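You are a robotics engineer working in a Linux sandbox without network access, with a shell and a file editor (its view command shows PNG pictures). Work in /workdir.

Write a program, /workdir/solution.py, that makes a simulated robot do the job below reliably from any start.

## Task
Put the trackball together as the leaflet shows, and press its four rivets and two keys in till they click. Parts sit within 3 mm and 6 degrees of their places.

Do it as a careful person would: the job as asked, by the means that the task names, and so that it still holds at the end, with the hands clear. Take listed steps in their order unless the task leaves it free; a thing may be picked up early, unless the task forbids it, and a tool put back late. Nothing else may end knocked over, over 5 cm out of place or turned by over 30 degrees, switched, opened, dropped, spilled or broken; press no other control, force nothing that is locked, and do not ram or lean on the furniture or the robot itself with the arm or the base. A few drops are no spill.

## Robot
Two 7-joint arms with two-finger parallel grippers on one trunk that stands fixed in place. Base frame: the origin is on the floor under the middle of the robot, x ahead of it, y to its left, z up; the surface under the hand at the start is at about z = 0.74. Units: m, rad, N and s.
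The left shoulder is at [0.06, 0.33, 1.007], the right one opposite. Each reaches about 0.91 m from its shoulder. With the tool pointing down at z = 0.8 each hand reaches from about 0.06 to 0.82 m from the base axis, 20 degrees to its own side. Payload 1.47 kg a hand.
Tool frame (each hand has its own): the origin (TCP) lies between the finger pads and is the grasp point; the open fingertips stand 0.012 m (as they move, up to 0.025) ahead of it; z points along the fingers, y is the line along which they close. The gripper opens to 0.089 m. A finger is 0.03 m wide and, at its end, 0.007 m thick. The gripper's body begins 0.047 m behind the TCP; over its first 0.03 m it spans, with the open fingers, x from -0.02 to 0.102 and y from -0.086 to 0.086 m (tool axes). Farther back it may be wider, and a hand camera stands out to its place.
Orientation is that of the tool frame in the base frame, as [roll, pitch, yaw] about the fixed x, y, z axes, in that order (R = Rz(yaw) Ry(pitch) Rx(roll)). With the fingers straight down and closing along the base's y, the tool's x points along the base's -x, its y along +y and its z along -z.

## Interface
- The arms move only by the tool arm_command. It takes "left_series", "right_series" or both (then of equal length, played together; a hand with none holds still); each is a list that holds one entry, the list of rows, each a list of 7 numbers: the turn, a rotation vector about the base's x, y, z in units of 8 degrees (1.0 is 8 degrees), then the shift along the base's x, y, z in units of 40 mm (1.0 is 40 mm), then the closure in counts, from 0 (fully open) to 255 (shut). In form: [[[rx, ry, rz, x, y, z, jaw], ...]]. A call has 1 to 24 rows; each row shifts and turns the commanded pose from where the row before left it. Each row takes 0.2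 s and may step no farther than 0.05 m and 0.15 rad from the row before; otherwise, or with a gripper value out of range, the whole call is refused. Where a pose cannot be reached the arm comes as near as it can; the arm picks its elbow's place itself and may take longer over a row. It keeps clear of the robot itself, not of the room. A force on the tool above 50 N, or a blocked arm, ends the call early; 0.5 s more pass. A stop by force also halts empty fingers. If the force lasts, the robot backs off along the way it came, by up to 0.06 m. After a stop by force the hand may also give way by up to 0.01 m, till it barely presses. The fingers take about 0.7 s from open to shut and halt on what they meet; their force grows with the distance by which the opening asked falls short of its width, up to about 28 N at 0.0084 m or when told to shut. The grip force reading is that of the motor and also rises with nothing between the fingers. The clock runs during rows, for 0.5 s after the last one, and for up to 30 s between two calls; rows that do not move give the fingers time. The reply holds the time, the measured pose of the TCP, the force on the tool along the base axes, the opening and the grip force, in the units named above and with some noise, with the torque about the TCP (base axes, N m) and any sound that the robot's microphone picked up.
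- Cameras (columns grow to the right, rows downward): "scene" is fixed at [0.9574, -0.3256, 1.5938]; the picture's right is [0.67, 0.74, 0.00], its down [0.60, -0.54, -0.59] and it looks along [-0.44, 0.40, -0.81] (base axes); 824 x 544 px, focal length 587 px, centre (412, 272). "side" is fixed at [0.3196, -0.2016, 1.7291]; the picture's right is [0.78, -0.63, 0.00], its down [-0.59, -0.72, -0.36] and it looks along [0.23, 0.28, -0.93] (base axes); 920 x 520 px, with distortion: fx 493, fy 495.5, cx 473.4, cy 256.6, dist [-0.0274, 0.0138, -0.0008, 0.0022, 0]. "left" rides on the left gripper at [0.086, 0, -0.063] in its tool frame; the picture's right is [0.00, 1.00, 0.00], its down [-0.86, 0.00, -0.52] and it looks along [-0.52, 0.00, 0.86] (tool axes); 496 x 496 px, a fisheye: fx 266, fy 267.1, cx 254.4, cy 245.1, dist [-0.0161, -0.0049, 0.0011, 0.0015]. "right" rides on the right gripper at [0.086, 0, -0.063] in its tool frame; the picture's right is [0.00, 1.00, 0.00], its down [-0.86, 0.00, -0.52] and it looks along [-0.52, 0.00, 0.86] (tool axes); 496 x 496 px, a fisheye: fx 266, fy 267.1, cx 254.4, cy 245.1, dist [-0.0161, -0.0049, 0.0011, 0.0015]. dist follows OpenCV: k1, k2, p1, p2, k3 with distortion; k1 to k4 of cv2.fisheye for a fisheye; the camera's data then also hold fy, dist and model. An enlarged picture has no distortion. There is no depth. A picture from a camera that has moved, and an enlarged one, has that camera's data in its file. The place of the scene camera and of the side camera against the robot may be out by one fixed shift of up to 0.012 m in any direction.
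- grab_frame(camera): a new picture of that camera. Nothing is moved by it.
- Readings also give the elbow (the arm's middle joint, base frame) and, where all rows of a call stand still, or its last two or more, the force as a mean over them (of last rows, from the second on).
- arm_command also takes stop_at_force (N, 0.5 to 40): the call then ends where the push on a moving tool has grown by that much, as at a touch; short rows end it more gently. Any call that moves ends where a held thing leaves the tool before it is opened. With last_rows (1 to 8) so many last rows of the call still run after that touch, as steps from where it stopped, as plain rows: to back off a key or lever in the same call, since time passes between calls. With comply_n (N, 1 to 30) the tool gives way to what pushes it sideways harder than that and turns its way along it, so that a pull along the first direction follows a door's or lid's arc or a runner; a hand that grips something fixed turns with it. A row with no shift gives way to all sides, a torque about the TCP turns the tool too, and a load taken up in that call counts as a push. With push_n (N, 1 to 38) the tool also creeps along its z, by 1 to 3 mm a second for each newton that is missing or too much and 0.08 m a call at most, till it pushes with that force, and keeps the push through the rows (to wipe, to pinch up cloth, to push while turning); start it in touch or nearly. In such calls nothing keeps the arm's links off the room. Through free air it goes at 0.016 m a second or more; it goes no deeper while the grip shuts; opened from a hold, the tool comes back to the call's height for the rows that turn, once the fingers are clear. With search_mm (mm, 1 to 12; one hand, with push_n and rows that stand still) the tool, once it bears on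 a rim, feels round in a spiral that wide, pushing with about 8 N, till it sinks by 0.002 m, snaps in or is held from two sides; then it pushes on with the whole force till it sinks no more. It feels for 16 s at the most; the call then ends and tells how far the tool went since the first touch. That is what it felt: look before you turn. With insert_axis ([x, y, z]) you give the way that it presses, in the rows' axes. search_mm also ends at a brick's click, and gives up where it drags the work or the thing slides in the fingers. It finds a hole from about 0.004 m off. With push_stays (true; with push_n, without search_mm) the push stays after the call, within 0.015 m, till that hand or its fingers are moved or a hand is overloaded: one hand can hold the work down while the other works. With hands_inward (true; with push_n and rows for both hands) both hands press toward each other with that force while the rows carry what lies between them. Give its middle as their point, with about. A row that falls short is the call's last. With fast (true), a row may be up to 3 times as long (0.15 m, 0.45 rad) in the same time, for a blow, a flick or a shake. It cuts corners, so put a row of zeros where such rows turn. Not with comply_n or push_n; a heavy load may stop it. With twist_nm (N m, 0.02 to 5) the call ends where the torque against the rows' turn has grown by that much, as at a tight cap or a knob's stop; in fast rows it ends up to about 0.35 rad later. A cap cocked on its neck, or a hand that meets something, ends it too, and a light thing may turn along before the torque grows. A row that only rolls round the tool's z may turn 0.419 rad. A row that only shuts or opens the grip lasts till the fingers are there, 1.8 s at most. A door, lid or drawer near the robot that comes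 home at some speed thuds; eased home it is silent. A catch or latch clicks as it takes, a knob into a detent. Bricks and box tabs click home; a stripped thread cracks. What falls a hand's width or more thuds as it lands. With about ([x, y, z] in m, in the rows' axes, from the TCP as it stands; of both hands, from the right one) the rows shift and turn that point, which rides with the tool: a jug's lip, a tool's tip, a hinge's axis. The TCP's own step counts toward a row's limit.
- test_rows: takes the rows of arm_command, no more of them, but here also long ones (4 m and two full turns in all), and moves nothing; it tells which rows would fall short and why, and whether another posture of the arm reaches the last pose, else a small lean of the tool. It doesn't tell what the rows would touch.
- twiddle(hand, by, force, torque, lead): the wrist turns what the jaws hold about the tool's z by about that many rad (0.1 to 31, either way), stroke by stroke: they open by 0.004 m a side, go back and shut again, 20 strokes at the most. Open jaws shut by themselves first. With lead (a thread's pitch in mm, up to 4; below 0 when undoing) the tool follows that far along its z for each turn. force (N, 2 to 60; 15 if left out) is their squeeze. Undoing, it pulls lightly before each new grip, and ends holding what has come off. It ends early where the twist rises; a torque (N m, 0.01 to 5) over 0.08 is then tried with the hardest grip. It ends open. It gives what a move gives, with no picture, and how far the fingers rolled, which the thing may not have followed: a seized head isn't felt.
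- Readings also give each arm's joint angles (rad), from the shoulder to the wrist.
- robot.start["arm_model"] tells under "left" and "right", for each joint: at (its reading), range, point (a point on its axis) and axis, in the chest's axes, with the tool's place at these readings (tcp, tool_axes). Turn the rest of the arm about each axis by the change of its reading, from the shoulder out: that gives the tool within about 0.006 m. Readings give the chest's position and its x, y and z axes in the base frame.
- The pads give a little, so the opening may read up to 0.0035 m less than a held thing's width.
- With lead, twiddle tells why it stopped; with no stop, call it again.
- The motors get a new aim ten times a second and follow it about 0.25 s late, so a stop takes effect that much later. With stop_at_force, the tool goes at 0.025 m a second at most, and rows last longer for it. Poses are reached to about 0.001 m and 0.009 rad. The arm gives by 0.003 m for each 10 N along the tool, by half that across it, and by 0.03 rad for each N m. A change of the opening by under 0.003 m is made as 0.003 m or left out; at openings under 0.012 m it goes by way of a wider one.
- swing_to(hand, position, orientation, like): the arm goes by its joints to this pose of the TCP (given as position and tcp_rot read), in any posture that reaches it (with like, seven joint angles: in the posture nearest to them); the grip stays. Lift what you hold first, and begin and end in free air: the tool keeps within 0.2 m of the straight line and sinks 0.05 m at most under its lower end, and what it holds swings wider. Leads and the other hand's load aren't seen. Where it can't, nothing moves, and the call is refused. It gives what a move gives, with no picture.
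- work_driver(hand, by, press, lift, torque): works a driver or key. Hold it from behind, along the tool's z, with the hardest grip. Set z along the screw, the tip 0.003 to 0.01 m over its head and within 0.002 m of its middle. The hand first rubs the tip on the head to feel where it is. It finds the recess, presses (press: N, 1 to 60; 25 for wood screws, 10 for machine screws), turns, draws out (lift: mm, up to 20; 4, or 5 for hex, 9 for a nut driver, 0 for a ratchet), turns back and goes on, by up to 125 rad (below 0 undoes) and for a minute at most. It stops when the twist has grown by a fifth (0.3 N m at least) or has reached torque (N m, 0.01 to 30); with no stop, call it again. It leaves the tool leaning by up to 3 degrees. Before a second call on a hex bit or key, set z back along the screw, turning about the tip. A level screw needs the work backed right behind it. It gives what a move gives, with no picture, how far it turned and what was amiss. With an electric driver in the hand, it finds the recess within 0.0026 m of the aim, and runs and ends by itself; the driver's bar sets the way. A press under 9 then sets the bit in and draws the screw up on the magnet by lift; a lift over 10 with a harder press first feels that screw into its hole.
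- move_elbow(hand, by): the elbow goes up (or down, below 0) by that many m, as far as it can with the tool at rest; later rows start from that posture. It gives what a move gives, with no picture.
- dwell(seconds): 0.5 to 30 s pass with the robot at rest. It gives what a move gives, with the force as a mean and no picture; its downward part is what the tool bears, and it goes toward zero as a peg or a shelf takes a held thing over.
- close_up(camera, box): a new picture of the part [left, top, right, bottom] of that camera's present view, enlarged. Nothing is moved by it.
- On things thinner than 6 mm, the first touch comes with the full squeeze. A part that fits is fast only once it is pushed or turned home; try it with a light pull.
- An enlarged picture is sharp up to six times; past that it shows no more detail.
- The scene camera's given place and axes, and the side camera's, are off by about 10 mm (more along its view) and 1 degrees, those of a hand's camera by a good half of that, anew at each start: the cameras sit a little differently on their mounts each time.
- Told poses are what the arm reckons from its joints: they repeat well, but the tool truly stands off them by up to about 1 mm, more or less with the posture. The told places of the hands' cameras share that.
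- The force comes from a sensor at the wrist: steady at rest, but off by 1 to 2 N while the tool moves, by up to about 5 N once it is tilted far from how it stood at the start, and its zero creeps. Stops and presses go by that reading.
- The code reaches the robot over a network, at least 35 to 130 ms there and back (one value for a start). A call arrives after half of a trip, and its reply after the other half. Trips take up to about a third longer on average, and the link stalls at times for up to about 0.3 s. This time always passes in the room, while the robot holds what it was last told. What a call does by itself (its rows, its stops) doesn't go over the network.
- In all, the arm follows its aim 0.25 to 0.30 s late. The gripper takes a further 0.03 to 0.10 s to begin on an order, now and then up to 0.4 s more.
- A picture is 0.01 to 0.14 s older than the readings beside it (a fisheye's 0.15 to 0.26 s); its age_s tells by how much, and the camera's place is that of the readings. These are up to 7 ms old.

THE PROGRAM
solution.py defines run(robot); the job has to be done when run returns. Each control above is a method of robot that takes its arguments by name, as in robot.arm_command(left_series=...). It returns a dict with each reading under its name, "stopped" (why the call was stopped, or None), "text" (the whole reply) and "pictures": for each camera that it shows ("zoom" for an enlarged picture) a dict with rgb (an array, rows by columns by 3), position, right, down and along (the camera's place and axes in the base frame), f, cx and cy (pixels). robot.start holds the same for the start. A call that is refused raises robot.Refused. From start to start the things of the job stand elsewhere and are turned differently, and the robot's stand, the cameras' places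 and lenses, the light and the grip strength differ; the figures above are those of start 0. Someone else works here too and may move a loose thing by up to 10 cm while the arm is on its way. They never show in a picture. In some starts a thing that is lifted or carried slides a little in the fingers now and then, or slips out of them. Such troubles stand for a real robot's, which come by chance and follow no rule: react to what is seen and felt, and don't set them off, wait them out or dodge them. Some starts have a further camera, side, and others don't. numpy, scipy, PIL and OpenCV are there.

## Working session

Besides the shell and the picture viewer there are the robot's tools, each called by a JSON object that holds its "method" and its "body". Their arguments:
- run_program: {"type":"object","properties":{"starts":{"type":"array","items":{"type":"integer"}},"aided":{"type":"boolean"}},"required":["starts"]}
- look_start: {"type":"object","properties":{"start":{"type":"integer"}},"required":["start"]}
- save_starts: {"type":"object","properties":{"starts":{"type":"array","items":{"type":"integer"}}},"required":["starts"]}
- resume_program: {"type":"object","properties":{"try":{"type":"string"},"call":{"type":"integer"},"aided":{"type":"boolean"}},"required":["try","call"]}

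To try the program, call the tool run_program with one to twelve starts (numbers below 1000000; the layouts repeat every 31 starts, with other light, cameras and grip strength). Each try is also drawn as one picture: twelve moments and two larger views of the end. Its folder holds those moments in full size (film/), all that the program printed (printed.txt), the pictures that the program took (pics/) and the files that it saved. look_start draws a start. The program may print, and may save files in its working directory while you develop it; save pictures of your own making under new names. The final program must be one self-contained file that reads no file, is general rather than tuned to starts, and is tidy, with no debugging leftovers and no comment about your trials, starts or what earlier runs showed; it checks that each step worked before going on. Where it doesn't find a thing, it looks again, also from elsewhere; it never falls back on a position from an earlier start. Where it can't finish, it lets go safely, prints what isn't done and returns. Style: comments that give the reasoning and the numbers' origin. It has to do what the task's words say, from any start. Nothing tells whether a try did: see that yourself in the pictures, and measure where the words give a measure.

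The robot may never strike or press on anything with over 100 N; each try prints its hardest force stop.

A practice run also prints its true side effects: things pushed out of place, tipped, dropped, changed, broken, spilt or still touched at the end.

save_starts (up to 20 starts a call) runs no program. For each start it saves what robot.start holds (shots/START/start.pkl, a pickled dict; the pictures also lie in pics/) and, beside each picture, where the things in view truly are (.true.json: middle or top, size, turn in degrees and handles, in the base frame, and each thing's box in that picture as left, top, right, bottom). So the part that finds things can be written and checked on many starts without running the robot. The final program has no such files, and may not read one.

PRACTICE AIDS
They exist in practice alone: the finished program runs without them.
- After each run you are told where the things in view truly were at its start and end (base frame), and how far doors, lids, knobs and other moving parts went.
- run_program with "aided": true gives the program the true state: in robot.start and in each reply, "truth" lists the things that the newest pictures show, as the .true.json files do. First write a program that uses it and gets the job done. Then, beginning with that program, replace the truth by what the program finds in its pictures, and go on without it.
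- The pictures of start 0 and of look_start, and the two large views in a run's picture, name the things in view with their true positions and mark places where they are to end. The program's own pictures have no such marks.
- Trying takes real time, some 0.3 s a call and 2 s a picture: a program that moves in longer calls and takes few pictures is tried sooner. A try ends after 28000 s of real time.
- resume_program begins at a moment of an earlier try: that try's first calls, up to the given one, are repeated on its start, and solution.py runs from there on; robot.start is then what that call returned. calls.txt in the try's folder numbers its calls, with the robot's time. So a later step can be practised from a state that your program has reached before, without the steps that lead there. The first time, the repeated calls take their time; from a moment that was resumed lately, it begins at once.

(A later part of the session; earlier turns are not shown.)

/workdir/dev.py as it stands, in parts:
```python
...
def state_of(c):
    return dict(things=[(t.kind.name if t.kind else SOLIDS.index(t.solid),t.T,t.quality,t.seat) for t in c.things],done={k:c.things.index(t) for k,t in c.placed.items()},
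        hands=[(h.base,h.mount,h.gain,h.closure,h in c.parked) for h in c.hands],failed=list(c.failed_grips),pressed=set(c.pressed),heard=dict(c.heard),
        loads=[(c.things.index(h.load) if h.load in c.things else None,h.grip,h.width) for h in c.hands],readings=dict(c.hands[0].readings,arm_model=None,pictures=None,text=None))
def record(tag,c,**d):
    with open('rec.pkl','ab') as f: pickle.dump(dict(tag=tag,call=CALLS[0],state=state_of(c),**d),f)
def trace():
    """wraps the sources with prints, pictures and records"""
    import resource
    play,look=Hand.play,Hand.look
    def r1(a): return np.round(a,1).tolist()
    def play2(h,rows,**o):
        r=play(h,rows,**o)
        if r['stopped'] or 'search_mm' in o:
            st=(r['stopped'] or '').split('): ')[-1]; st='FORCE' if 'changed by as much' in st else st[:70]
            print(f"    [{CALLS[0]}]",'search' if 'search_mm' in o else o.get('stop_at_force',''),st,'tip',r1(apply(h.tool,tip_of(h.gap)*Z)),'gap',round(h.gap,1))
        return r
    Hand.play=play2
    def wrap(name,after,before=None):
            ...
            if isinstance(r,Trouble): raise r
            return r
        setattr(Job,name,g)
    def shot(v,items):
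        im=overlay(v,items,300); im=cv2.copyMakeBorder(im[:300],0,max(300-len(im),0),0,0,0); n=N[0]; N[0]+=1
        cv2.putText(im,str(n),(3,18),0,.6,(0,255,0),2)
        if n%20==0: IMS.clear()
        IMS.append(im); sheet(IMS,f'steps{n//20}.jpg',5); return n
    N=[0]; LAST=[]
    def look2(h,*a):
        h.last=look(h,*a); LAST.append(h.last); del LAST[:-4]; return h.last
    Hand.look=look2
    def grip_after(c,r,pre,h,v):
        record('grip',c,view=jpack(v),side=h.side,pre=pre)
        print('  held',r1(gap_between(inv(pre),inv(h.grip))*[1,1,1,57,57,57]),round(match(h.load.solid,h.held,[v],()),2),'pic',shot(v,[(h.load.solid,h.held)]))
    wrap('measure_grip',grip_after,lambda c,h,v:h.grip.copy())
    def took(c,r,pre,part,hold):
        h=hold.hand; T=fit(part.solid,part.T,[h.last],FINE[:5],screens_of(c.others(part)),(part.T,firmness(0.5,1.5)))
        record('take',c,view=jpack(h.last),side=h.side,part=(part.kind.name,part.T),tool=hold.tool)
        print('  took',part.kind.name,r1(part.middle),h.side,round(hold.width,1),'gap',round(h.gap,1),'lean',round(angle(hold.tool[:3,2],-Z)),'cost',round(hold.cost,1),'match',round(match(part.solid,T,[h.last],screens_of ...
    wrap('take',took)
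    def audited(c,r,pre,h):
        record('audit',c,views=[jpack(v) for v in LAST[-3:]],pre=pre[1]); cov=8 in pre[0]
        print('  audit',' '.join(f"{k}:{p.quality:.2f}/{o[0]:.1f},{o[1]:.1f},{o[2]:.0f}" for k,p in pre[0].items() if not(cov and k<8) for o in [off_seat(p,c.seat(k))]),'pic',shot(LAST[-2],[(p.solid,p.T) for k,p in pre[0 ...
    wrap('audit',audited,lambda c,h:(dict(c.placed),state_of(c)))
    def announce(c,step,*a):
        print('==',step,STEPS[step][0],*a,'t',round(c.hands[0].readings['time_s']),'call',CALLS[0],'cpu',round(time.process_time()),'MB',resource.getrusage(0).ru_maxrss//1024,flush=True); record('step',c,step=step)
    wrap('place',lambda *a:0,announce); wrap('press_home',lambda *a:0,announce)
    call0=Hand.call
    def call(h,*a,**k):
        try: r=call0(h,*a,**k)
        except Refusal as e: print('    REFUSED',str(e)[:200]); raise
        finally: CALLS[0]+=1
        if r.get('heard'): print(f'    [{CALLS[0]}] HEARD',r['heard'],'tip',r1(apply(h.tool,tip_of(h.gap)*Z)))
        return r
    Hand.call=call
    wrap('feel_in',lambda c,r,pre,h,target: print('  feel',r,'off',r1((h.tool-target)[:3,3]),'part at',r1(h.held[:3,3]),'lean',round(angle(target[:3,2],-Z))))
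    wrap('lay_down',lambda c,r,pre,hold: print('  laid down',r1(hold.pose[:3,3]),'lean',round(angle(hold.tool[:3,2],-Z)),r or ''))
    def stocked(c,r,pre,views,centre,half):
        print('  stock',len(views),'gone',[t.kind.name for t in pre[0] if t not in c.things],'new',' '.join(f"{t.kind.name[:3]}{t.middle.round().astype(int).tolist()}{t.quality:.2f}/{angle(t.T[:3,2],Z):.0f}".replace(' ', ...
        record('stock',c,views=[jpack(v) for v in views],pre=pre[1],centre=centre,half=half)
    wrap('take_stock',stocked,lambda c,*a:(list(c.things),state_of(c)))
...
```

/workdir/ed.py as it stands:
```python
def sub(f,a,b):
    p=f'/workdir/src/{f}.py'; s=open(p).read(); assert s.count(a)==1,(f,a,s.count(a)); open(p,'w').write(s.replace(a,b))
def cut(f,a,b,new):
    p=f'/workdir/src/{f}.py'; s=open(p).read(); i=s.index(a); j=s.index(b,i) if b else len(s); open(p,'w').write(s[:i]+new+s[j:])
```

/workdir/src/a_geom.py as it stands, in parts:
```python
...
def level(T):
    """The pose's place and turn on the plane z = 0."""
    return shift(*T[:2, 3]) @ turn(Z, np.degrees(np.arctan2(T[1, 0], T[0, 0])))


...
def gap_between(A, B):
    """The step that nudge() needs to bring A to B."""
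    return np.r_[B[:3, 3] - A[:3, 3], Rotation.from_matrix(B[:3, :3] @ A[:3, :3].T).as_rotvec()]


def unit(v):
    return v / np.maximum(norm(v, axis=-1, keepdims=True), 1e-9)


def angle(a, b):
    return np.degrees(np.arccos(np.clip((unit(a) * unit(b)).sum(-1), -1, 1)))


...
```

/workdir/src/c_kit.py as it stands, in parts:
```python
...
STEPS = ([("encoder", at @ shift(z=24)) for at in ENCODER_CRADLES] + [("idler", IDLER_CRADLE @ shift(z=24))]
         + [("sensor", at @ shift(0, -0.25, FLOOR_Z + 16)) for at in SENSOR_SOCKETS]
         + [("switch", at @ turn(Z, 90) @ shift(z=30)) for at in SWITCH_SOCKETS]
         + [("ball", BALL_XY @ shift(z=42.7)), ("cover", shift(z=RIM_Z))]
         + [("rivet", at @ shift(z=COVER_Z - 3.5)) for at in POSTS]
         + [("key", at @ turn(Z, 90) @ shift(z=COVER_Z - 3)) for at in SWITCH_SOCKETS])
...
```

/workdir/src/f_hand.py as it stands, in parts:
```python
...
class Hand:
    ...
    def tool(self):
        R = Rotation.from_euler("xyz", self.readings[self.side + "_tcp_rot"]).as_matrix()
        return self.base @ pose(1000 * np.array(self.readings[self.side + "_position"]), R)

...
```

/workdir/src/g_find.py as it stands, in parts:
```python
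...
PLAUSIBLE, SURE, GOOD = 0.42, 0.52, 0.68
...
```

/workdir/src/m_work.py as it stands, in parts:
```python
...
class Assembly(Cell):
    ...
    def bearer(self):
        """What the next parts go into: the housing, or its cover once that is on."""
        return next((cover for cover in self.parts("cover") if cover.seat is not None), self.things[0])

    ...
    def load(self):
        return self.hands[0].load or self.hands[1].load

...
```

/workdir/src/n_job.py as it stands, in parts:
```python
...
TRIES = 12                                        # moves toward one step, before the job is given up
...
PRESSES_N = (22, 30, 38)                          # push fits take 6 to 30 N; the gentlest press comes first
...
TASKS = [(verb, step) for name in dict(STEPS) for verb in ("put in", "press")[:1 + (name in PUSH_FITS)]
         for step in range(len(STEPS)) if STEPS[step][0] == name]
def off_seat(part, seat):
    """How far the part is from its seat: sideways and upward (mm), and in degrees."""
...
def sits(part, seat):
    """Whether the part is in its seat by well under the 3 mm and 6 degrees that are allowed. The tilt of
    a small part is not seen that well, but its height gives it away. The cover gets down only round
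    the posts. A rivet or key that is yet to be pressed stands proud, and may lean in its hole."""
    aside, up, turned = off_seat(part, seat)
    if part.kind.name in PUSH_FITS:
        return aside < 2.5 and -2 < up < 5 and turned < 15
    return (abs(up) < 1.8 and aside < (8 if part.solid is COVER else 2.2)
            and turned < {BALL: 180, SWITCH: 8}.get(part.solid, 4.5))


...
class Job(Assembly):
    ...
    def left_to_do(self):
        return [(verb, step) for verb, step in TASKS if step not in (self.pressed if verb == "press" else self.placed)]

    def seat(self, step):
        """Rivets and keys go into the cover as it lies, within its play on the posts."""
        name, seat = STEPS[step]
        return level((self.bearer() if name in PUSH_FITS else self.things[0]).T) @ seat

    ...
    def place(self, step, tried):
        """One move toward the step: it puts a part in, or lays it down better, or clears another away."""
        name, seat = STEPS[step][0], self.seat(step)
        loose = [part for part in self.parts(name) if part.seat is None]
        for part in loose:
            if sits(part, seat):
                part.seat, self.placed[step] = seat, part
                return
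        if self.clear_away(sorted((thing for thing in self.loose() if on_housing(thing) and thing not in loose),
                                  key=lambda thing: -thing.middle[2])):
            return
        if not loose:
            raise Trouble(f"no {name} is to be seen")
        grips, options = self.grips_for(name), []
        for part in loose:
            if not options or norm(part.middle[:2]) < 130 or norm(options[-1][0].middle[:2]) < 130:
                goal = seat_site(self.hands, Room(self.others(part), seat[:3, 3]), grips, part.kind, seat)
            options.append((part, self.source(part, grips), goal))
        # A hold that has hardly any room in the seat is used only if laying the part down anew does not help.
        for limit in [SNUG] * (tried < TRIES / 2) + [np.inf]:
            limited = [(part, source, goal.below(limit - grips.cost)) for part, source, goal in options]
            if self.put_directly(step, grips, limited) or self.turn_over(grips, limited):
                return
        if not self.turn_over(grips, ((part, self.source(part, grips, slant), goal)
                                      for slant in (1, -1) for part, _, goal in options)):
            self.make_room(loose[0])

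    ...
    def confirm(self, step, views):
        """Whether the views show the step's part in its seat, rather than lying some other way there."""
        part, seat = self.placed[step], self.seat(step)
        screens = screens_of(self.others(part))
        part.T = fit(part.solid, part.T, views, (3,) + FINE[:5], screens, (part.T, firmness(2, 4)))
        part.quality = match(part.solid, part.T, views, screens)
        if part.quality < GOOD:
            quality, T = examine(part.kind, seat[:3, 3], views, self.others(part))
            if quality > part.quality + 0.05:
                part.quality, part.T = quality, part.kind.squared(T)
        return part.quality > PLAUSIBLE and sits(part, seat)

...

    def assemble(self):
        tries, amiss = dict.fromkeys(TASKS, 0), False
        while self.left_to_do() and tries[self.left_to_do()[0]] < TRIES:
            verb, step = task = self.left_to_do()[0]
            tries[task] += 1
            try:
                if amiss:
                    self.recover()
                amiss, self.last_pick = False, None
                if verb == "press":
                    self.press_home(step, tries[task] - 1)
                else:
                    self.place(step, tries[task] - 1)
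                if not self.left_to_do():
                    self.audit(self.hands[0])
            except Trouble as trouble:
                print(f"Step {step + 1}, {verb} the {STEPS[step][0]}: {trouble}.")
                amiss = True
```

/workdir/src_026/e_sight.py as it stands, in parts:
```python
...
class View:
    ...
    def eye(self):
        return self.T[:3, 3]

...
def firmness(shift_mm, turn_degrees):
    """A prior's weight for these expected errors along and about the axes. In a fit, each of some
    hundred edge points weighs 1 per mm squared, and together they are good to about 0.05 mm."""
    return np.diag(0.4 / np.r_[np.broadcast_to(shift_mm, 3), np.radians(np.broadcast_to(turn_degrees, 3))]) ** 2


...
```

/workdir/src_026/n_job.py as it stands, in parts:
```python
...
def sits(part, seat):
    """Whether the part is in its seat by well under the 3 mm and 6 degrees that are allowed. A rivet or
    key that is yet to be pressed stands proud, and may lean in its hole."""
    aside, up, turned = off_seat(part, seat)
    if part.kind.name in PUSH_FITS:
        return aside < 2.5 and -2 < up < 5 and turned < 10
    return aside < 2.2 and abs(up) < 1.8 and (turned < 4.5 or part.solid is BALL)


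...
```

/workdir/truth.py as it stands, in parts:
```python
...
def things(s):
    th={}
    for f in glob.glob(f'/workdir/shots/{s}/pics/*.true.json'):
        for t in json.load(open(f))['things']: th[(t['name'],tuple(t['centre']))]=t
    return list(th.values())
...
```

```bash
cd /workdir && python3 - <<'E'
from ed import *
sub('n_job','return part.quality > PLAUSIBLE and sits(part, seat)','return part.quality > SURE and sits(part, seat)')
sub('n_job','and turned < 15','and turned < 10')
sub('n_job','            if sits(part, seat):','            if part.quality > SURE and sits(part, seat):')
cut('n_job','''    def assemble(self):''','''            try:
                if amiss:''','''    def assemble(self):
        """A part that cannot be put in ends the job; one that sits but gives no click does not hold up the rest."""
        tries, amiss = dict.fromkeys(TASKS, 0), False
        while True:
            tasks = [task for task in self.left_to_do() if task[0] != "press" or tries[task] <= len(PRESSES_N)]
            if not tasks or tries[tasks[0]] == TRIES:
                return
            verb, step = task = tasks[0]
            tries[task] += 1
''')
sub('n_job','''                if not self.left_to_do():
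''','''                if len(tasks) == 1:
''')
s=open('dev.py').read()
a=s.index('def trace():')
head,body=s[:a],s[a:]
body=body.replace('print(','log(').replace(',flush=True','')
body=body.replace("    import resource\n","""    import resource,builtins
    LOG=open('log.txt','w')
    def log(*a): builtins.print(*a,file=LOG,flush=True)
    def tee(*a): log(*a); builtins.print(*[str(x)[:110] for x in a])
    globals()['print']=tee
    DAB=[]
""")
body=body.replace("""        if r['stopped'] or 'search_mm' in o:
""","""        if FEEL: DAB.append((o.get('stop_at_force',0),bool(r['stopped']),h.tool[:3,3]-FEEL[0][:3,3],np.array(rows)[:,3:6].sum(0)*40,r[h.side+'_ft_force']))
        elif r['stopped']:
""").replace("    N=[0]; LAST=[]\n","    N=[0]; LAST=[]; FEEL=[]\n")
i=body.index("    wrap('feel_in'"); j=body.index("    wrap('lay_down'")
body=body[:i]+'''    def felt(c,r,pre,h,home,drop,sight):
        FEEL.clear(); a=unit(sight*(1,1,0)); M=np.array([a,np.cross(Z,a),Z])
        record('feel',c,side=h.side,kind=pre[0],home=home,drop=drop,sight=sight,dabs=list(DAB),ok=r is True,grip=pre[1])
        show=[f"{'!' if f>10 else ''}{'%.1f,%.1f,%.1f'%tuple(M@p)}{'' if s else '~'}" for f,s,p,_,_ in DAB[1:]]
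        log('  feel',r,len(show),'drop',round(drop,1),'lean',round(angle(home[:3,2],-Z)),'|',' '.join(show if len(show)<9 else show[:4]+['..']+show[-4:]))
    wrap('feel_in',felt,lambda c,h,home,*a:(FEEL.append(home),DAB.clear(),(h.load.kind.name,h.grip.copy()))[2])
'''+body[j:]
body=body.replace("for o in [off_seat(p,c.seat(k))]),'pic'","for o in [off_seat(p,level(pre[2].T if k>8 else c.things[0].T)@STEPS[k][1])]),'base',r1(gap_between(np.eye(4),pre[2].T)[[0,1,5]]*[1,1,57]),'pic'").replace("lambda c,h:(dict(c.placed),state_of(c))","lambda c,h:(dict(c.placed),state_of(c),c.bearer())")
body=body.replace("firmness(0.5,1.5)","firmness((0.6,0.6,0.12),1.5)")
body=body.replace("    wrap('audit'","""    reg=Job.register
    def register(c,v,screens=()):
        M=reg(c,v,screens)
        if len(screens): log('  register',r1(gap_between(c.bearer().T,M@c.bearer().T)[[0,1,2,5]]*[1,1,1,57]))
        return M
    Job.register=register
    wrap('audit'""")
open('dev.py','w').write(head+body)
E
sed -n '/def assemble/,$p' src/n_job.py; cat t8.py; (python3 sim2.py 0 10 9 -v > v/s1.txt 2>&1 &  python3 sim2.py 0 14 2 -v > v/s2.txt 2>&1; wait); grep -E "OK|FAIL|Error|Trace|File" v/s1.txt v/s2.txt | cut -c1-450
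```

```text
    def assemble(self):
        """A part that cannot be put in ends the job; one that sits but gives no click does not hold up the rest."""
        tries, amiss = dict.fromkeys(TASKS, 0), False
        while True:
            tasks = [task for task in self.left_to_do() if task[0] != "press" or tries[task] <= len(PRESSES_N)]
            if not tasks or tries[tasks[0]] == TRIES:
                return
            verb, step = task = tasks[0]
            tries[task] += 1
            try:
                if amiss:
                    self.recover()
                amiss, self.last_pick = False, None
                if verb == "press":
                    self.press_home(step, tries[task] - 1)
                else:
                    self.place(step, tries[task] - 1)
                if len(tasks) == 1:
                    self.audit(self.hands[0])
            except Trouble as trouble:
                print(f"Step {step + 1}, {verb} the {STEPS[step][0]}: {trouble}.")
                amiss = True
import build,sys,truth; exec(build.source()); exec(open('dev.py').read()); exec(open('data.py').read())
N={'encoder':'encoder','idler':'idler','sensor':'sensor','switch':'switch','key':'key','rivet':'rivet','yellow ball':'ball','cover':'cover'}
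for s in map(int,sys.argv[1:]):
    D,V=load(s); H=np.r_[truth.housing_of(s),750]; t0=time.process_time()
    for v in V: balance(v)
    W=[Thing(BOARD,np.eye(4)),Thing(HOUSING,np.eye(4)),Thing(FIXTURES,np.eye(4)),Thing(TRAY,shift(117.5,422,-10)),Thing(LEAFLET,shift(215,-40,-10))]
    tr=[(N[k],np.array(t['centre'])*1000-H) for t in truth.things(s) for k in N if k in t['name']]; line=''
    for kind in KINDS.values():
        t1=time.process_time(); F=find(kind,kind.count,V,W,np.array([-15.,0,5]),(235,445)); line+=f' {kind.name}({time.process_time()-t1:.0f}s)'
        for th in F:
            q=th.quality; W.append(th); e=min([norm(th.middle-c) for k,c in tr if k==kind.name]+[99]); line+=f' {q:.2f}'+(f'!!{e:.0f}@{th.middle.round()}' if e>2.5 else '')
        if len(F)<kind.count: line+=' MISSING'
    print(s,line,flush=True)
    pickle.dump([(t.kind.name,t.T) for t in W if t.kind],open(f'v/found{s}.pkl','wb'))
v/s1.txt:10 OK 18 74s enc:r41/9>15(3) enc:l41/8>30(4) idl:r34/30>15(3) sen:l22/30>30(3) sen:r22/45>45(3) swi:l12/59>30(4) swi:l20/30>REST swi:r12/0>0(2) bal:r57/0>0(4) cov:r30/20>20(3) riv:r14/51>20(4) riv:r14/13>60(6) riv:r14/1>REST riv:r14/53>20(5) riv:r14/19>REST riv:l14/63>10(5) key:r28/1>0(4) key:r28/1>0(4) 
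v/s1.txt:9 OK 19 70s enc:l41/7>15(3) enc:l41/16>0(3) idl:l34/0>15(3) sen:l22/30>REST sen:l22/30>30(3) sen:l22/15>15(2) swi:l12/1>0(2) swi:l20/16>15(4) bal:l57/0>15(4) cov:r46/20>REST cov:l30/30>30(3) riv:r14/42>30(6) riv:l14/59>30(5) riv:r14/12>REST riv:r14/13>60(8) riv:r14/19>REST riv:l14/53>20(6) key:l28/0>0(4) key:l28/1>0(4) 
v/s2.txt:14 OK 20 95s enc:l41/8>15(2) enc:l26/16>REST enc:l41/7>15(2) idl:l34/1>15(2) sen:l22/15>15(2) sen:l22/15>15(2) swi:l12/1>0(2) swi:r20/59>REST swi:l12/0>0(2) bal:l57/0>0(4) cov:l30/20>20(3) riv:r14/11>60(6) riv:r14/41>REST riv:l14/63>10(4) riv:r14/50>REST riv:r14/33>40(8) riv:r14/20>REST riv:l14/63>10(4) key:l28/1>0(4) key:l28/1>0(4) 
v/s2.txt:2 OK 16 54s enc:l41/6>15(3) enc:r41/17>15(3) idl:r34/1>15(3) sen:l22/30>30(3) sen:l22/0>0(2) swi:r12/2>0(2) swi:l12/1>0(2) bal:r57/0>15(4) cov:r55/10>10(8) riv:r14/62>10(4) riv:r14/62>10(4) riv:r14/59>30(6) riv:r14/20>REST riv:l14/63>10(5) key:r28/1>0(4) key:r28/0>0(4) 
```

```bash
cd /workdir && ls && wc -l src/*.py && cat mk.py build.py full.py
```

```text
__pycache__
bad.py
boot.pkl
build.py
cal0.py
cal14.npy
data.py
dev.py
dimfit.py
ed.py
fith.py
fith2.py
fitp.py
full.py
hfit.pkl
hfit2.pkl
kin0.py
lib.py
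lib0.py
mk.py
mont.py
pick.py
pics
r1.py
r2.py
r3.py
r4.py
r5.py
rec.py
runs
shots
show.sh
sim.py
sim2.py
solution.py
src
src_026
start0
summ.py
summ.txt
t1.py
t10.py
t11.py
t12.py
t13.py
t14.py
t15.py
t16.py
t17.py
t18.py
t19.py
t2.py
t20.py
t21.py
t22.py
t23.py
t24.py
t25.py
t26.py
t27.py
t28.py
t29.py
t3.py
t30.py
t31.py
t4.py
t5.py
t6.py
t7.py
t8.py
t9.py
truth.py
v
   121 src/a_geom.py
   143 src/b_solid.py
   123 src/c_kit.py
    65 src/d_arm.py
   204 src/e_sight.py
   166 src/f_hand.py
   231 src/g_find.py
   335 src/h_plan.py
   161 src/k_cell.py
   191 src/m_work.py
   236 src/n_job.py
    20 src/p_run.py
  1996 total
# python3 mk.py extra.py  -> solution.py = sources + dev helpers + extra
import sys,build
open('/workdir/solution.py','w').write(build.source()+'\n'+open('/workdir/dev.py').read()+'\n'+open(sys.argv[1]).read())
import glob,sys
def source(skip=()): return ''.join(open(f).read() for f in sorted(glob.glob('/workdir/src/*.py')) if not any(k in f for k in skip))
if __name__=='__main__': open('/workdir/solution.py','w').write(source())
trace()
```

```bash
cd /workdir && cat src/a_geom.py src/b_solid.py src/c_kit.py
```

```text
import contextlib
import copy
import functools
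import itertools

import cv2
import numpy as np
from scipy.ndimage import map_coordinates
from scipy.optimize import least_squares
from scipy.spatial.transform import Rotation

# ----------------------------------------------------------------------------------------------
# Poses and solids. Lengths are millimetres and angles degrees, except at the robot's interface.
# ----------------------------------------------------------------------------------------------

X, Y, Z = np.eye(3)
inv, norm = np.linalg.inv, np.linalg.norm


def pose(p=(0, 0, 0), R=np.eye(3)):
    T = np.eye(4)
    T[:3, :3], T[:3, 3] = R, p
    return T


def shift(x=0.0, y=0.0, z=0.0):
    return pose((x, y, z))


def turn(axis, degrees):
    return pose(R=cv2.Rodrigues(np.radians(degrees) * np.asarray(axis, float))[0])


def level(T):
    """The pose's place and turn on the plane z = 0."""
    return shift(*T[:2, 3]) @ turn(Z, np.degrees(np.arctan2(T[1, 0], T[0, 0])))


def apply(T, points):
    """Points (..., 3) carried by one pose, or by a stack of poses (the stack's axis comes first)."""
    return points @ np.swapaxes(T[..., :3, :3], -1, -2) + (T[:3, 3] if T.ndim == 2 else T[..., None, :3, 3])


def nudge(T, step):
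    """T shifted by step[:3] and turned about its own origin by step[3:] (rad), in the outer axes."""
    return pose(T[:3, 3] + step[:3], cv2.Rodrigues(np.array(step[3:], float))[0] @ T[:3, :3])


def gap_between(A, B):
    """The step that nudge() needs to bring A to B."""
    return np.r_[B[:3, 3] - A[:3, 3], Rotation.from_matrix(B[:3, :3] @ A[:3, :3].T).as_rotvec()]


def unit(v):
    return v / np.maximum(norm(v, axis=-1, keepdims=True), 1e-9)


def angle(a, b):
    return np.degrees(np.arccos(np.clip((unit(a) * unit(b)).sum(-1), -1, 1)))


def spread(count):
    """Directions spread evenly over the sphere."""
    z = 1 - (2 * np.arange(count) + 1) / count
    around = np.arange(count) * np.pi * (3 - np.sqrt(5))
    return np.c_[np.sqrt(1 - z * z) * np.cos(around), np.sqrt(1 - z * z) * np.sin(around), z]


class Prism:
    """A box whose upright edges are rounded by r; with r at half its width it is a cylinder.
    `edges` names the edges worth looking for: t(op), b(ottom), s(ides). A hole is cut out of the
    prism before it; it is open at its top, and only that rim is looked for."""

    def __init__(self, T, half, r, colour, edges, hole=False):
        self.T, self.half, self.r = T, np.array(half, float), r
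        self.colour, self.edges, self.hole = colour, edges, hole
        self.round = r >= max(half[:2]) - 1e-6

    def moved(self, T):
        return Prism(T @ self.T, self.half, self.r, self.colour, self.edges, self.hole)

    def rim(self, step):
        """Points round the cross-section, and the outward normals there."""
        points, normals = [], []
        core = self.half[:2] - self.r
        for k in range(4):
            n, t = turn(Z, 90 * k)[:2, :2].T
            length = abs(t @ core)
            count = max(int(round(2 * length / step)), 2) if length > 0.5 else 0
            for s in (np.arange(count) + 0.5) / max(count, 1) * 2 - 1:
                points.append(n * (abs(n @ core) + self.r) + t * length * s)
                normals.append(n)
            count = max(int(round(1.57 * self.r / step)), 3) if self.r > 0 else 0
            for a in (np.arange(count) + 0.5) / max(count, 1) * np.pi / 2:
                normals.append(n * np.cos(a) + t * np.sin(a))
                points.append((n + t) * core + self.r * normals[-1])
        return np.pad(points, ((0, 0), (0, 1))), np.pad(normals, ((0, 0), (0, 1)))

    def corners(self):
        """Points whose convex hull is the cross-section."""
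        around = np.arange(0.5, 4 if self.r == 0 else 24) * np.pi / (2 if self.r == 0 else 12)
        out = np.c_[np.cos(around), np.sin(around), 0 * around]
        return np.sign(out) * (self.half - self.r) + self.r * out

    def distance(self, points):
        local = (points - self.T[:3, 3]) @ self.T[:3, :3]
        q = np.abs(local) - self.half
        a, b = q[..., 0] + self.r, q[..., 1] + self.r
        flat = np.hypot(np.maximum(a, 0), np.maximum(b, 0)) + np.minimum(np.maximum(a, b), 0) - self.r
        up = -local[..., 2] - self.half[2] if self.hole else q[..., 2]
        return np.hypot(np.maximum(flat, 0), np.maximum(up, 0)) + np.minimum(np.maximum(flat, up), 0)


def box(x, y, z, colour=None, edges="tbs", r=0.0, hole=False, at=np.eye(4)):
    """A prism over the ranges x, y, z; a single number stands for the range from minus to plus it."""
    low, high = np.array([(-v, v) if np.isscalar(v) else sorted(v) for v in (x, y, z)], float).T
    return Prism(at @ pose((low + high) / 2), (high - low) / 2, r, colour, "t" if hole and edges else edges, hole)


def rod(r, z, colour=None, edges="tbs", hole=False, at=np.eye(4)):
    return box(r, r, z, colour, edges, r, hole, at)


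class Solid:
    """Prisms that make up one thing, with sample points on its edges (every `step` mm) and faces."""

    def __init__(self, prisms, step=2.0):
        self.prisms, self.step = prisms, step
        self.bodies = []
        for prism in prisms:
            if prism.hole:
                self.bodies[-1][1].append(prism)
            else:
                self.bodies.append((prism, []))
        self.frames = np.array([b.T for b, _ in self.bodies])
        self.halves = np.array([b.half for b, _ in self.bodies])
        self.rounds = np.array([b.round for b, _ in self.bodies])
        self.colours = np.array([COLOURS.index(b.colour) for b, _ in self.bodies])
        self.hulls = [apply(b.T, np.vstack([b.corners() + up * b.half[2] for up in (Z, -Z)])) for b, _ in self.bodies]
        self.hull = np.vstack(self.hulls)
        self.radius = norm(self.hull, axis=1).max()
        self.sample_edges()
        self.sample_faces()

    def distance(self, points):
        result = np.full(points.shape[:-1], np.inf)
        for body, holes in self.bodies:
            d = body.distance(points)
            for hole in holes:
                d = np.maximum(d, -hole.distance(points))
            result = np.minimum(result, d)
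        return result

    def sample_edges(self):
        """Each edge point has the normals of the two faces that meet there, and its body's number."""
        rows, self.barrels = [np.zeros((0, 10))], []
        for k, (body, holes) in enumerate(self.bodies):
            for prism in [body] + holes:
                rim, out = prism.rim(self.step)
                count = max(int(round(2 * prism.half[2] / self.step)), 1)
                heights = ((np.arange(count) + 0.5) / count * 2 - 1)[:, None] * prism.half[2] * Z
                found = [(rim + up * prism.half[2], -out if prism.hole else out, up)
                         for name, up in (("t", Z), ("b", -Z)) if name in prism.edges]
                if "s" in prism.edges and prism.r == 0:
                    found += [(heights + prism.half * (a, b, 0), a * X, b * Y) for a in (-1, 1) for b in (-1, 1)]
                elif "s" in prism.edges:
                    self.barrels.append((k, heights))
                for p, n1, n2 in found:
                    R, zero = prism.T[:3, :3].T, np.zeros_like(p)
                    rows.append(np.c_[apply(prism.T, p), (zero + n1) @ R, (zero + n2) @ R, zero[:, 0] + k])
        self.edge = np.vstack(rows)

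    def sample_faces(self):
        rows = []
        for k, (body, _) in enumerate(self.bodies):
            cells = [((np.arange(n) + 0.5) / n * 2 - 1) * h
                     for h, n in zip(body.half, np.maximum(np.round(1.4 * body.half / self.step), 1))]
            rim, out = body.rim(1.4 * self.step)
            flat = np.array([(a, b, 0) for a in cells[0] for b in cells[1]])
            found = [(rim + h * Z, out) for h in cells[2]]
            found += [(flat + up * body.half[2], 0 * flat + up) for up in (Z, -Z)]
            for p, n in found:
                rows.append(np.c_[apply(body.T, p), n @ body.T[:3, :3].T, np.full(len(p), k)])
        rows = np.vstack(rows)
        keep = (self.distance(rows[:, :3] + 0.3 * rows[:, 3:6]) > 0.1) & (self.distance(rows[:, :3]) < 0.05)
        self.face = rows[keep]

    def blocks(self, eye, points, own=None, grow=0.0):
        """Whether the lines of sight from the eye to the points pass through a body other than their own."""
        R = self.frames[:, :3, :3]
        start = np.einsum("ki,kij->kj", eye - self.frames[:, :3, 3], R)[:, None]
        ray = (points - eye) @ R + 1e-9
        half = self.halves[:, None] + grow
        a, b = (-half - start) / ray, (half - start) / ray
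        enter, leave = np.minimum(a, b).max(2), np.maximum(a, b).min(2)
        if self.rounds.any():
            s, d, r = start[self.rounds, :, :2], ray[self.rounds, :, :2], half[self.rounds, :, 0]
            dd, sd = (d * d).sum(2), (s * d).sum(2)
            root = np.sqrt(np.maximum(sd * sd - dd * ((s * s).sum(2) - r * r), 0))
            enter[self.rounds] = np.maximum(enter[self.rounds], (-sd - root) / dd)
            leave[self.rounds] = np.minimum(leave[self.rounds], (-sd + root) / dd)
        hit = (enter < leave) & (leave > 0) & (enter < 1 - 0.05 / norm(points - eye, axis=1))
        if own is not None:
            hit[own, np.arange(len(points))] = False
        return hit.any(0)

    def outline(self, eye):
        """The edge points seen from the eye, and the directions across the edges there."""
        p, n1, n2, own = self.edge[:, :3], self.edge[:, 3:6], self.edge[:, 6:9], self.edge[:, 9]
        sight = unit(eye - p)
        c1, c2 = (n1 * sight).sum(1), (n2 * sight).sum(1)
        across = unit(np.cross(np.cross(n1, n2), sight))
        across *= np.sign((across * (n1 + n2)).sum(1) + 1e-9)[:, None]
        # A face seen edge-on would give two edges in one place; its far edge is left out.
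        rows = [np.c_[p, across, own][np.maximum(c1, c2) > 0.06]]
        for k, heights in self.barrels:
            body = self.bodies[k][0]
            local = (eye - body.T[:3, 3]) @ body.T[:3, :3]
            far = np.hypot(local[0], local[1])
            if far > 1.5 * body.r:
                for a in np.arctan2(local[1], local[0]) + np.array([-1, 1]) * np.arccos(body.r / far):
                    n = np.array([np.cos(a), np.sin(a), 0])
                    p = heights + np.sign(n) * (body.half - body.r) + n * body.r
                    rows.append(np.c_[apply(body.T, p), np.tile(np.r_[body.T[:3, :3] @ n, k], (len(p), 1))])
        rows = np.vstack(rows)
        seen = ~self.blocks(eye, rows[:, :3], rows[:, 6].astype(int), -0.02)
        return rows[seen, :3], rows[seen, 3:6]

    def surface(self, eye):
        """The face points seen from the eye, with their colours and the share of the view that each takes."""
        p, n, own = self.face[:, :3], self.face[:, 3:6], self.face[:, 6].astype(int)
        facing = (n * unit(eye - p)).sum(1)
        p, own, facing = p[facing > 0.15], own[facing > 0.15], facing[facing > 0.15]
        seen = ~self.blocks(eye, p, own, -0.02)
        return p[seen], self.colours[own[seen]], facing[seen]


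class Sphere:
    """A ball, with the same means as a Solid."""

    def __init__(self, radius, colour):
        self.radius, self.colours = radius, np.array([COLOURS.index(colour)])
        self.T, self.half, self.bodies = np.eye(4), np.full(3, radius), [(self, [])]
        self.face = np.c_[radius * spread(400), spread(400)]
        self.hull = self.face[:, :3]
        self.hulls = [self.hull]

    def distance(self, points):
        return norm(points, axis=-1) - self.radius

    def blocks(self, eye, points):
        ray = points - eye
        nearest = eye + ray * np.clip(-(ray @ eye) / (ray * ray).sum(1), 0, 1)[:, None]
        return norm(nearest, axis=1) < self.radius

    def outline(self, eye):
        first = unit(np.cross(eye, [0.36, 0.48, 0.8]))
        around, rise = np.linspace(0, 2 * np.pi, 90, endpoint=False)[:, None], self.radius / norm(eye)
        out = (first * np.cos(around) + np.cross(unit(eye), first) * np.sin(around)) * np.sqrt(1 - rise ** 2) + rise * unit(eye)
        return self.radius * out, out

    def surface(self, eye):
        facing = self.face[:, 3:] @ unit(eye)
        return self.face[facing > 0.3, :3], np.repeat(self.colours, (facing > 0.3).sum()), facing[facing > 0.3]


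# ----------------------------------------------------------------------------------------------
# The kit and the gripper. All sizes come from fitting these shapes to enlarged pictures from several
# sides. The kit's frame has its origin on the board under the middle of the housing, z up, with
# the switch sockets toward -x.
# ----------------------------------------------------------------------------------------------

COLOURS = [None, "black", "white", "steel", "orange", "green", "yellow", "blue", "grey", "red"]
BOARD_RGB = np.array([181.0, 160.0, 128.0])       # the board's colour when white is white
TABLE_Z = -10.0                                   # the board is 10 mm thick
WALL_Y = -625.0                                   # the table's right end stands against the room's wall
ALONG_X = turn(Y, 90)                             # lays a rod along x
POSTS = [shift(61 * a, 63 * b) for a in (-1, 1) for b in (-1, 1)]
SWITCH_SOCKETS = [shift(-51, 30 * b) for b in (-1, 1)]
SENSOR_SOCKETS = [shift(55, -27) @ turn(Z, 90), shift(-15, 43) @ turn(Z, 180)]     # +y faces the wheel
ENCODER_CRADLES = [shift(37, -4) @ turn(Z, -90), shift(8, 25) @ turn(Z, 180)]      # +x faces the sensor
IDLER_CRADLE = shift(-12.5, -24.5) @ turn(Z, -45)
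BALL_XY, BALL_R = shift(8, -4), 28.5
FLOOR_Z, RIM_Z, COVER_HEIGHT = 7.6, 24.0, 33.0
COVER_Z = RIM_Z + COVER_HEIGHT


def cradle(at, base, colour):
    """Two seats for a roller's bearings, each a pedestal between two cheeks and an end wall."""
    prisms = []
    for a in (-1, 1):
        prisms += [box((17.5 * a, 20 * a), 10.7, (base, base + 12.5), colour, at=at),
                   box((11 * a, 17.5 * a), 8.5, (base, base + 8.4), colour, "t", at=at)]
        prisms += [box((11 * a, 17.5 * a), (8.5 * b, 10.7 * b), (base, base + 15.3), colour, at=at) for b in (-1, 1)]
    return prisms


def housing_shell():
    prisms = []
    for a in (-1, 1):
        prisms += [box((70 * a, 73 * a), 63, (0, RIM_Z), "white", "t"),
                   box(61, (72 * a, 75 * a), (0, RIM_Z), "white", "t")]
    for at in POSTS:
        prisms += [rod(7.5, (FLOOR_Z, 54.25), "white", "ts", at=at), rod(3.3, (40, 54.25), hole=True, at=at)]
    return prisms


def housing_inside():
    prisms = [box(70, 72, (0, FLOOR_Z), "grey", "")]
    for at in SWITCH_SOCKETS:
        prisms += [box(8.5, 12.5, (FLOOR_Z, 26), "white", at=at), box(6.5, 10.5, (20, 26), hole=True, at=at)]
    for at in SENSOR_SOCKETS:
        prisms += [box(13.5, 7.5, (FLOOR_Z, 13), "white", at=at), box(11.5, 5.5, (FLOOR_Z, 13), hole=True, at=at)]
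    for at in ENCODER_CRADLES + [IDLER_CRADLE]:
        prisms += cradle(at, FLOOR_Z, "white")
    return prisms


def roller():
    """A steel barrel with a bearing at each end; the bearings have red seals."""
    prisms = [rod(6, 12, "steel", "s", at=ALONG_X)]
    for a in (-1, 1):
        prisms += [rod(8, (12 * a, 17 * a), "steel", at=ALONG_X),
                   rod(6.4, (16.8 * a, 17.1 * a), "red", "t" if a > 0 else "b", at=ALONG_X)]
    return prisms


HOUSING = Solid(housing_shell() + housing_inside(), 2.5)
IDLER = Solid(roller(), 1.5)
ENCODER = Solid(roller() + [rod(1.5, (17, 22), "steel", "s", at=ALONG_X), rod(13, (22, 24), "black", at=ALONG_X)], 1.5)
SENSOR = Solid([box(11, 5, (-16, -9), "black"), box(11, 0.8, (-9, 16), "green"),
                box(7.2, (-4.8, -0.8), (4.5, 14.5), "white")]
               + [box((2.4 * a, 4.9 * a), (0.8, 9), (-2, 6), "black") for a in (-1, 1)], 1.5)
SWITCH = Solid([box(10, 6, (-10, 6), "orange"), rod(2.6, (6, 10), "white")], 1.5)
KEY = Solid([box(14.5, 10.5, (-10, 3), "white"), box(18, 14, (3, 5), "white"),
             box(14, 10, (6.8, 10), "white", r=1.5)], 2.0)
# The top of a rivet's head is bevelled, and so glossy that it may look grey.
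RIVET = Solid([rod(7, (3.8, 10.7), "black"), rod(6.2, (10.7, 11.4), "grey", "t"), rod(2.95, (-8.5, 3.8), "black", "s"),
               rod(1.5, (-11.5, -8.5), "black", "b")], 1.0)
COVER = Solid([box(73, 75, (0, COVER_HEIGHT), "blue", r=12), rod(27.5, (0, COVER_HEIGHT), hole=True, at=BALL_XY),
               box(70, 72, (3 - COVER_HEIGHT, 0), edges="", r=9, hole=True, at=turn(X, 180))]
              + [box(11.1, 15.1, (0, COVER_HEIGHT), hole=True, at=at) for at in SWITCH_SOCKETS]
              + [rod(3.2, (0, COVER_HEIGHT), hole=True, at=at) for at in POSTS], 3.0)

BALL = Sphere(BALL_R, "yellow")

# The leaflet's steps, in its order: each part's pose when it is in its place. A sensor's foot all but
# touches the wheel, so it goes a quarter of a millimetre toward the far side of its socket.
STEPS = ([("encoder", at @ shift(z=24)) for at in ENCODER_CRADLES] + [("idler", IDLER_CRADLE @ shift(z=24))]
         + [("sensor", at @ shift(0, -0.25, FLOOR_Z + 16)) for at in SENSOR_SOCKETS]
         + [("switch", at @ turn(Z, 90) @ shift(z=30)) for at in SWITCH_SOCKETS]
         + [("ball", BALL_XY @ shift(z=42.7)), ("cover", shift(z=RIM_Z))]
         + [("rivet", at @ shift(z=COVER_Z - 3.5)) for at in POSTS]
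         + [("key", at @ turn(Z, 90) @ shift(z=COVER_Z - 3)) for at in SWITCH_SOCKETS])

# The housing is fixed on a board, which also bears spare cradles, a ring and a rack for rivets.
BOARD = Solid([box((-175, 125), 320, (TABLE_Z, 0), edges="")], 40)
FIXTURES = Solid([prism for y in (126, 198, 270) for prism in cradle(shift(65, y) @ turn(Z, 90), 0, "grey")]
                 + [rod(18, (0, 5), "grey", at=shift(-55, 135)), rod(14, (0, 5), hole=True, at=shift(-55, 135)),
                    box((-91, -69), (-287, -123), (0, 9.3), "grey")]
                 + [rod(3.3, (0, 9.3), hole=True, at=shift(-80, -139 - 44 * k)) for k in range(4)], 2.0)
# Beside the board stand a tray and the leaflet, an A3 sheet that leans back by 30 degrees.
TRAY = Solid([box(90, 90, (0, 44), "grey", "ts", r=13)], 5)
LEAFLET = Solid([box((0, 3), 210, (0, 297), "white", "bs", at=turn(Y, 30))], 8)

PAD_HALF, PAD_LENGTH, PAD_CORNER = 15.5, 38.0, 4.0


def tip_of(gap):
    """How far the fingertips stand ahead of the TCP: they swing on 55 mm links, from 12 mm when
    open to 25 mm at an opening of 17.9 mm."""
    return np.sqrt(55.0 ** 2 - (gap / 2 - 8.93) ** 2) - 30.04


@functools.cache
def gripper(gap):
    """What of the gripper stands in its camera's way. The last 9 mm of a finger are the pad alone, 7 mm
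    thick; behind that it is 13 mm, and a link runs from its root to a knuckle on the body."""
    tip, prisms = tip_of(gap), [box((-22, 30), 52, (-60, -47), edges="")]
    for b in (-1, 1):
        upright = shift(0, b * (gap / 2 + 3.5), tip - PAD_LENGTH / 2) @ turn(X, -90)
        root, knuckle = np.array([0, b * (gap / 2 + 12), tip - 40]), np.array([0, b * (44 + 0.3 * gap), -55])
        link = pose(root) @ turn(X, -b * angle(knuckle - root, Z))
        prisms += [box(PAD_HALF, PAD_LENGTH / 2, 3.5, r=PAD_CORNER, edges="", at=upright),
                   box(10, (b * (gap / 2 + 7), b * (gap / 2 + 13)), (tip - PAD_LENGTH, tip - 9), edges=""),
                   box(12, 9, (0, norm(knuckle - root)), edges="", at=link)]
    return Solid(prisms, 10.0)
```

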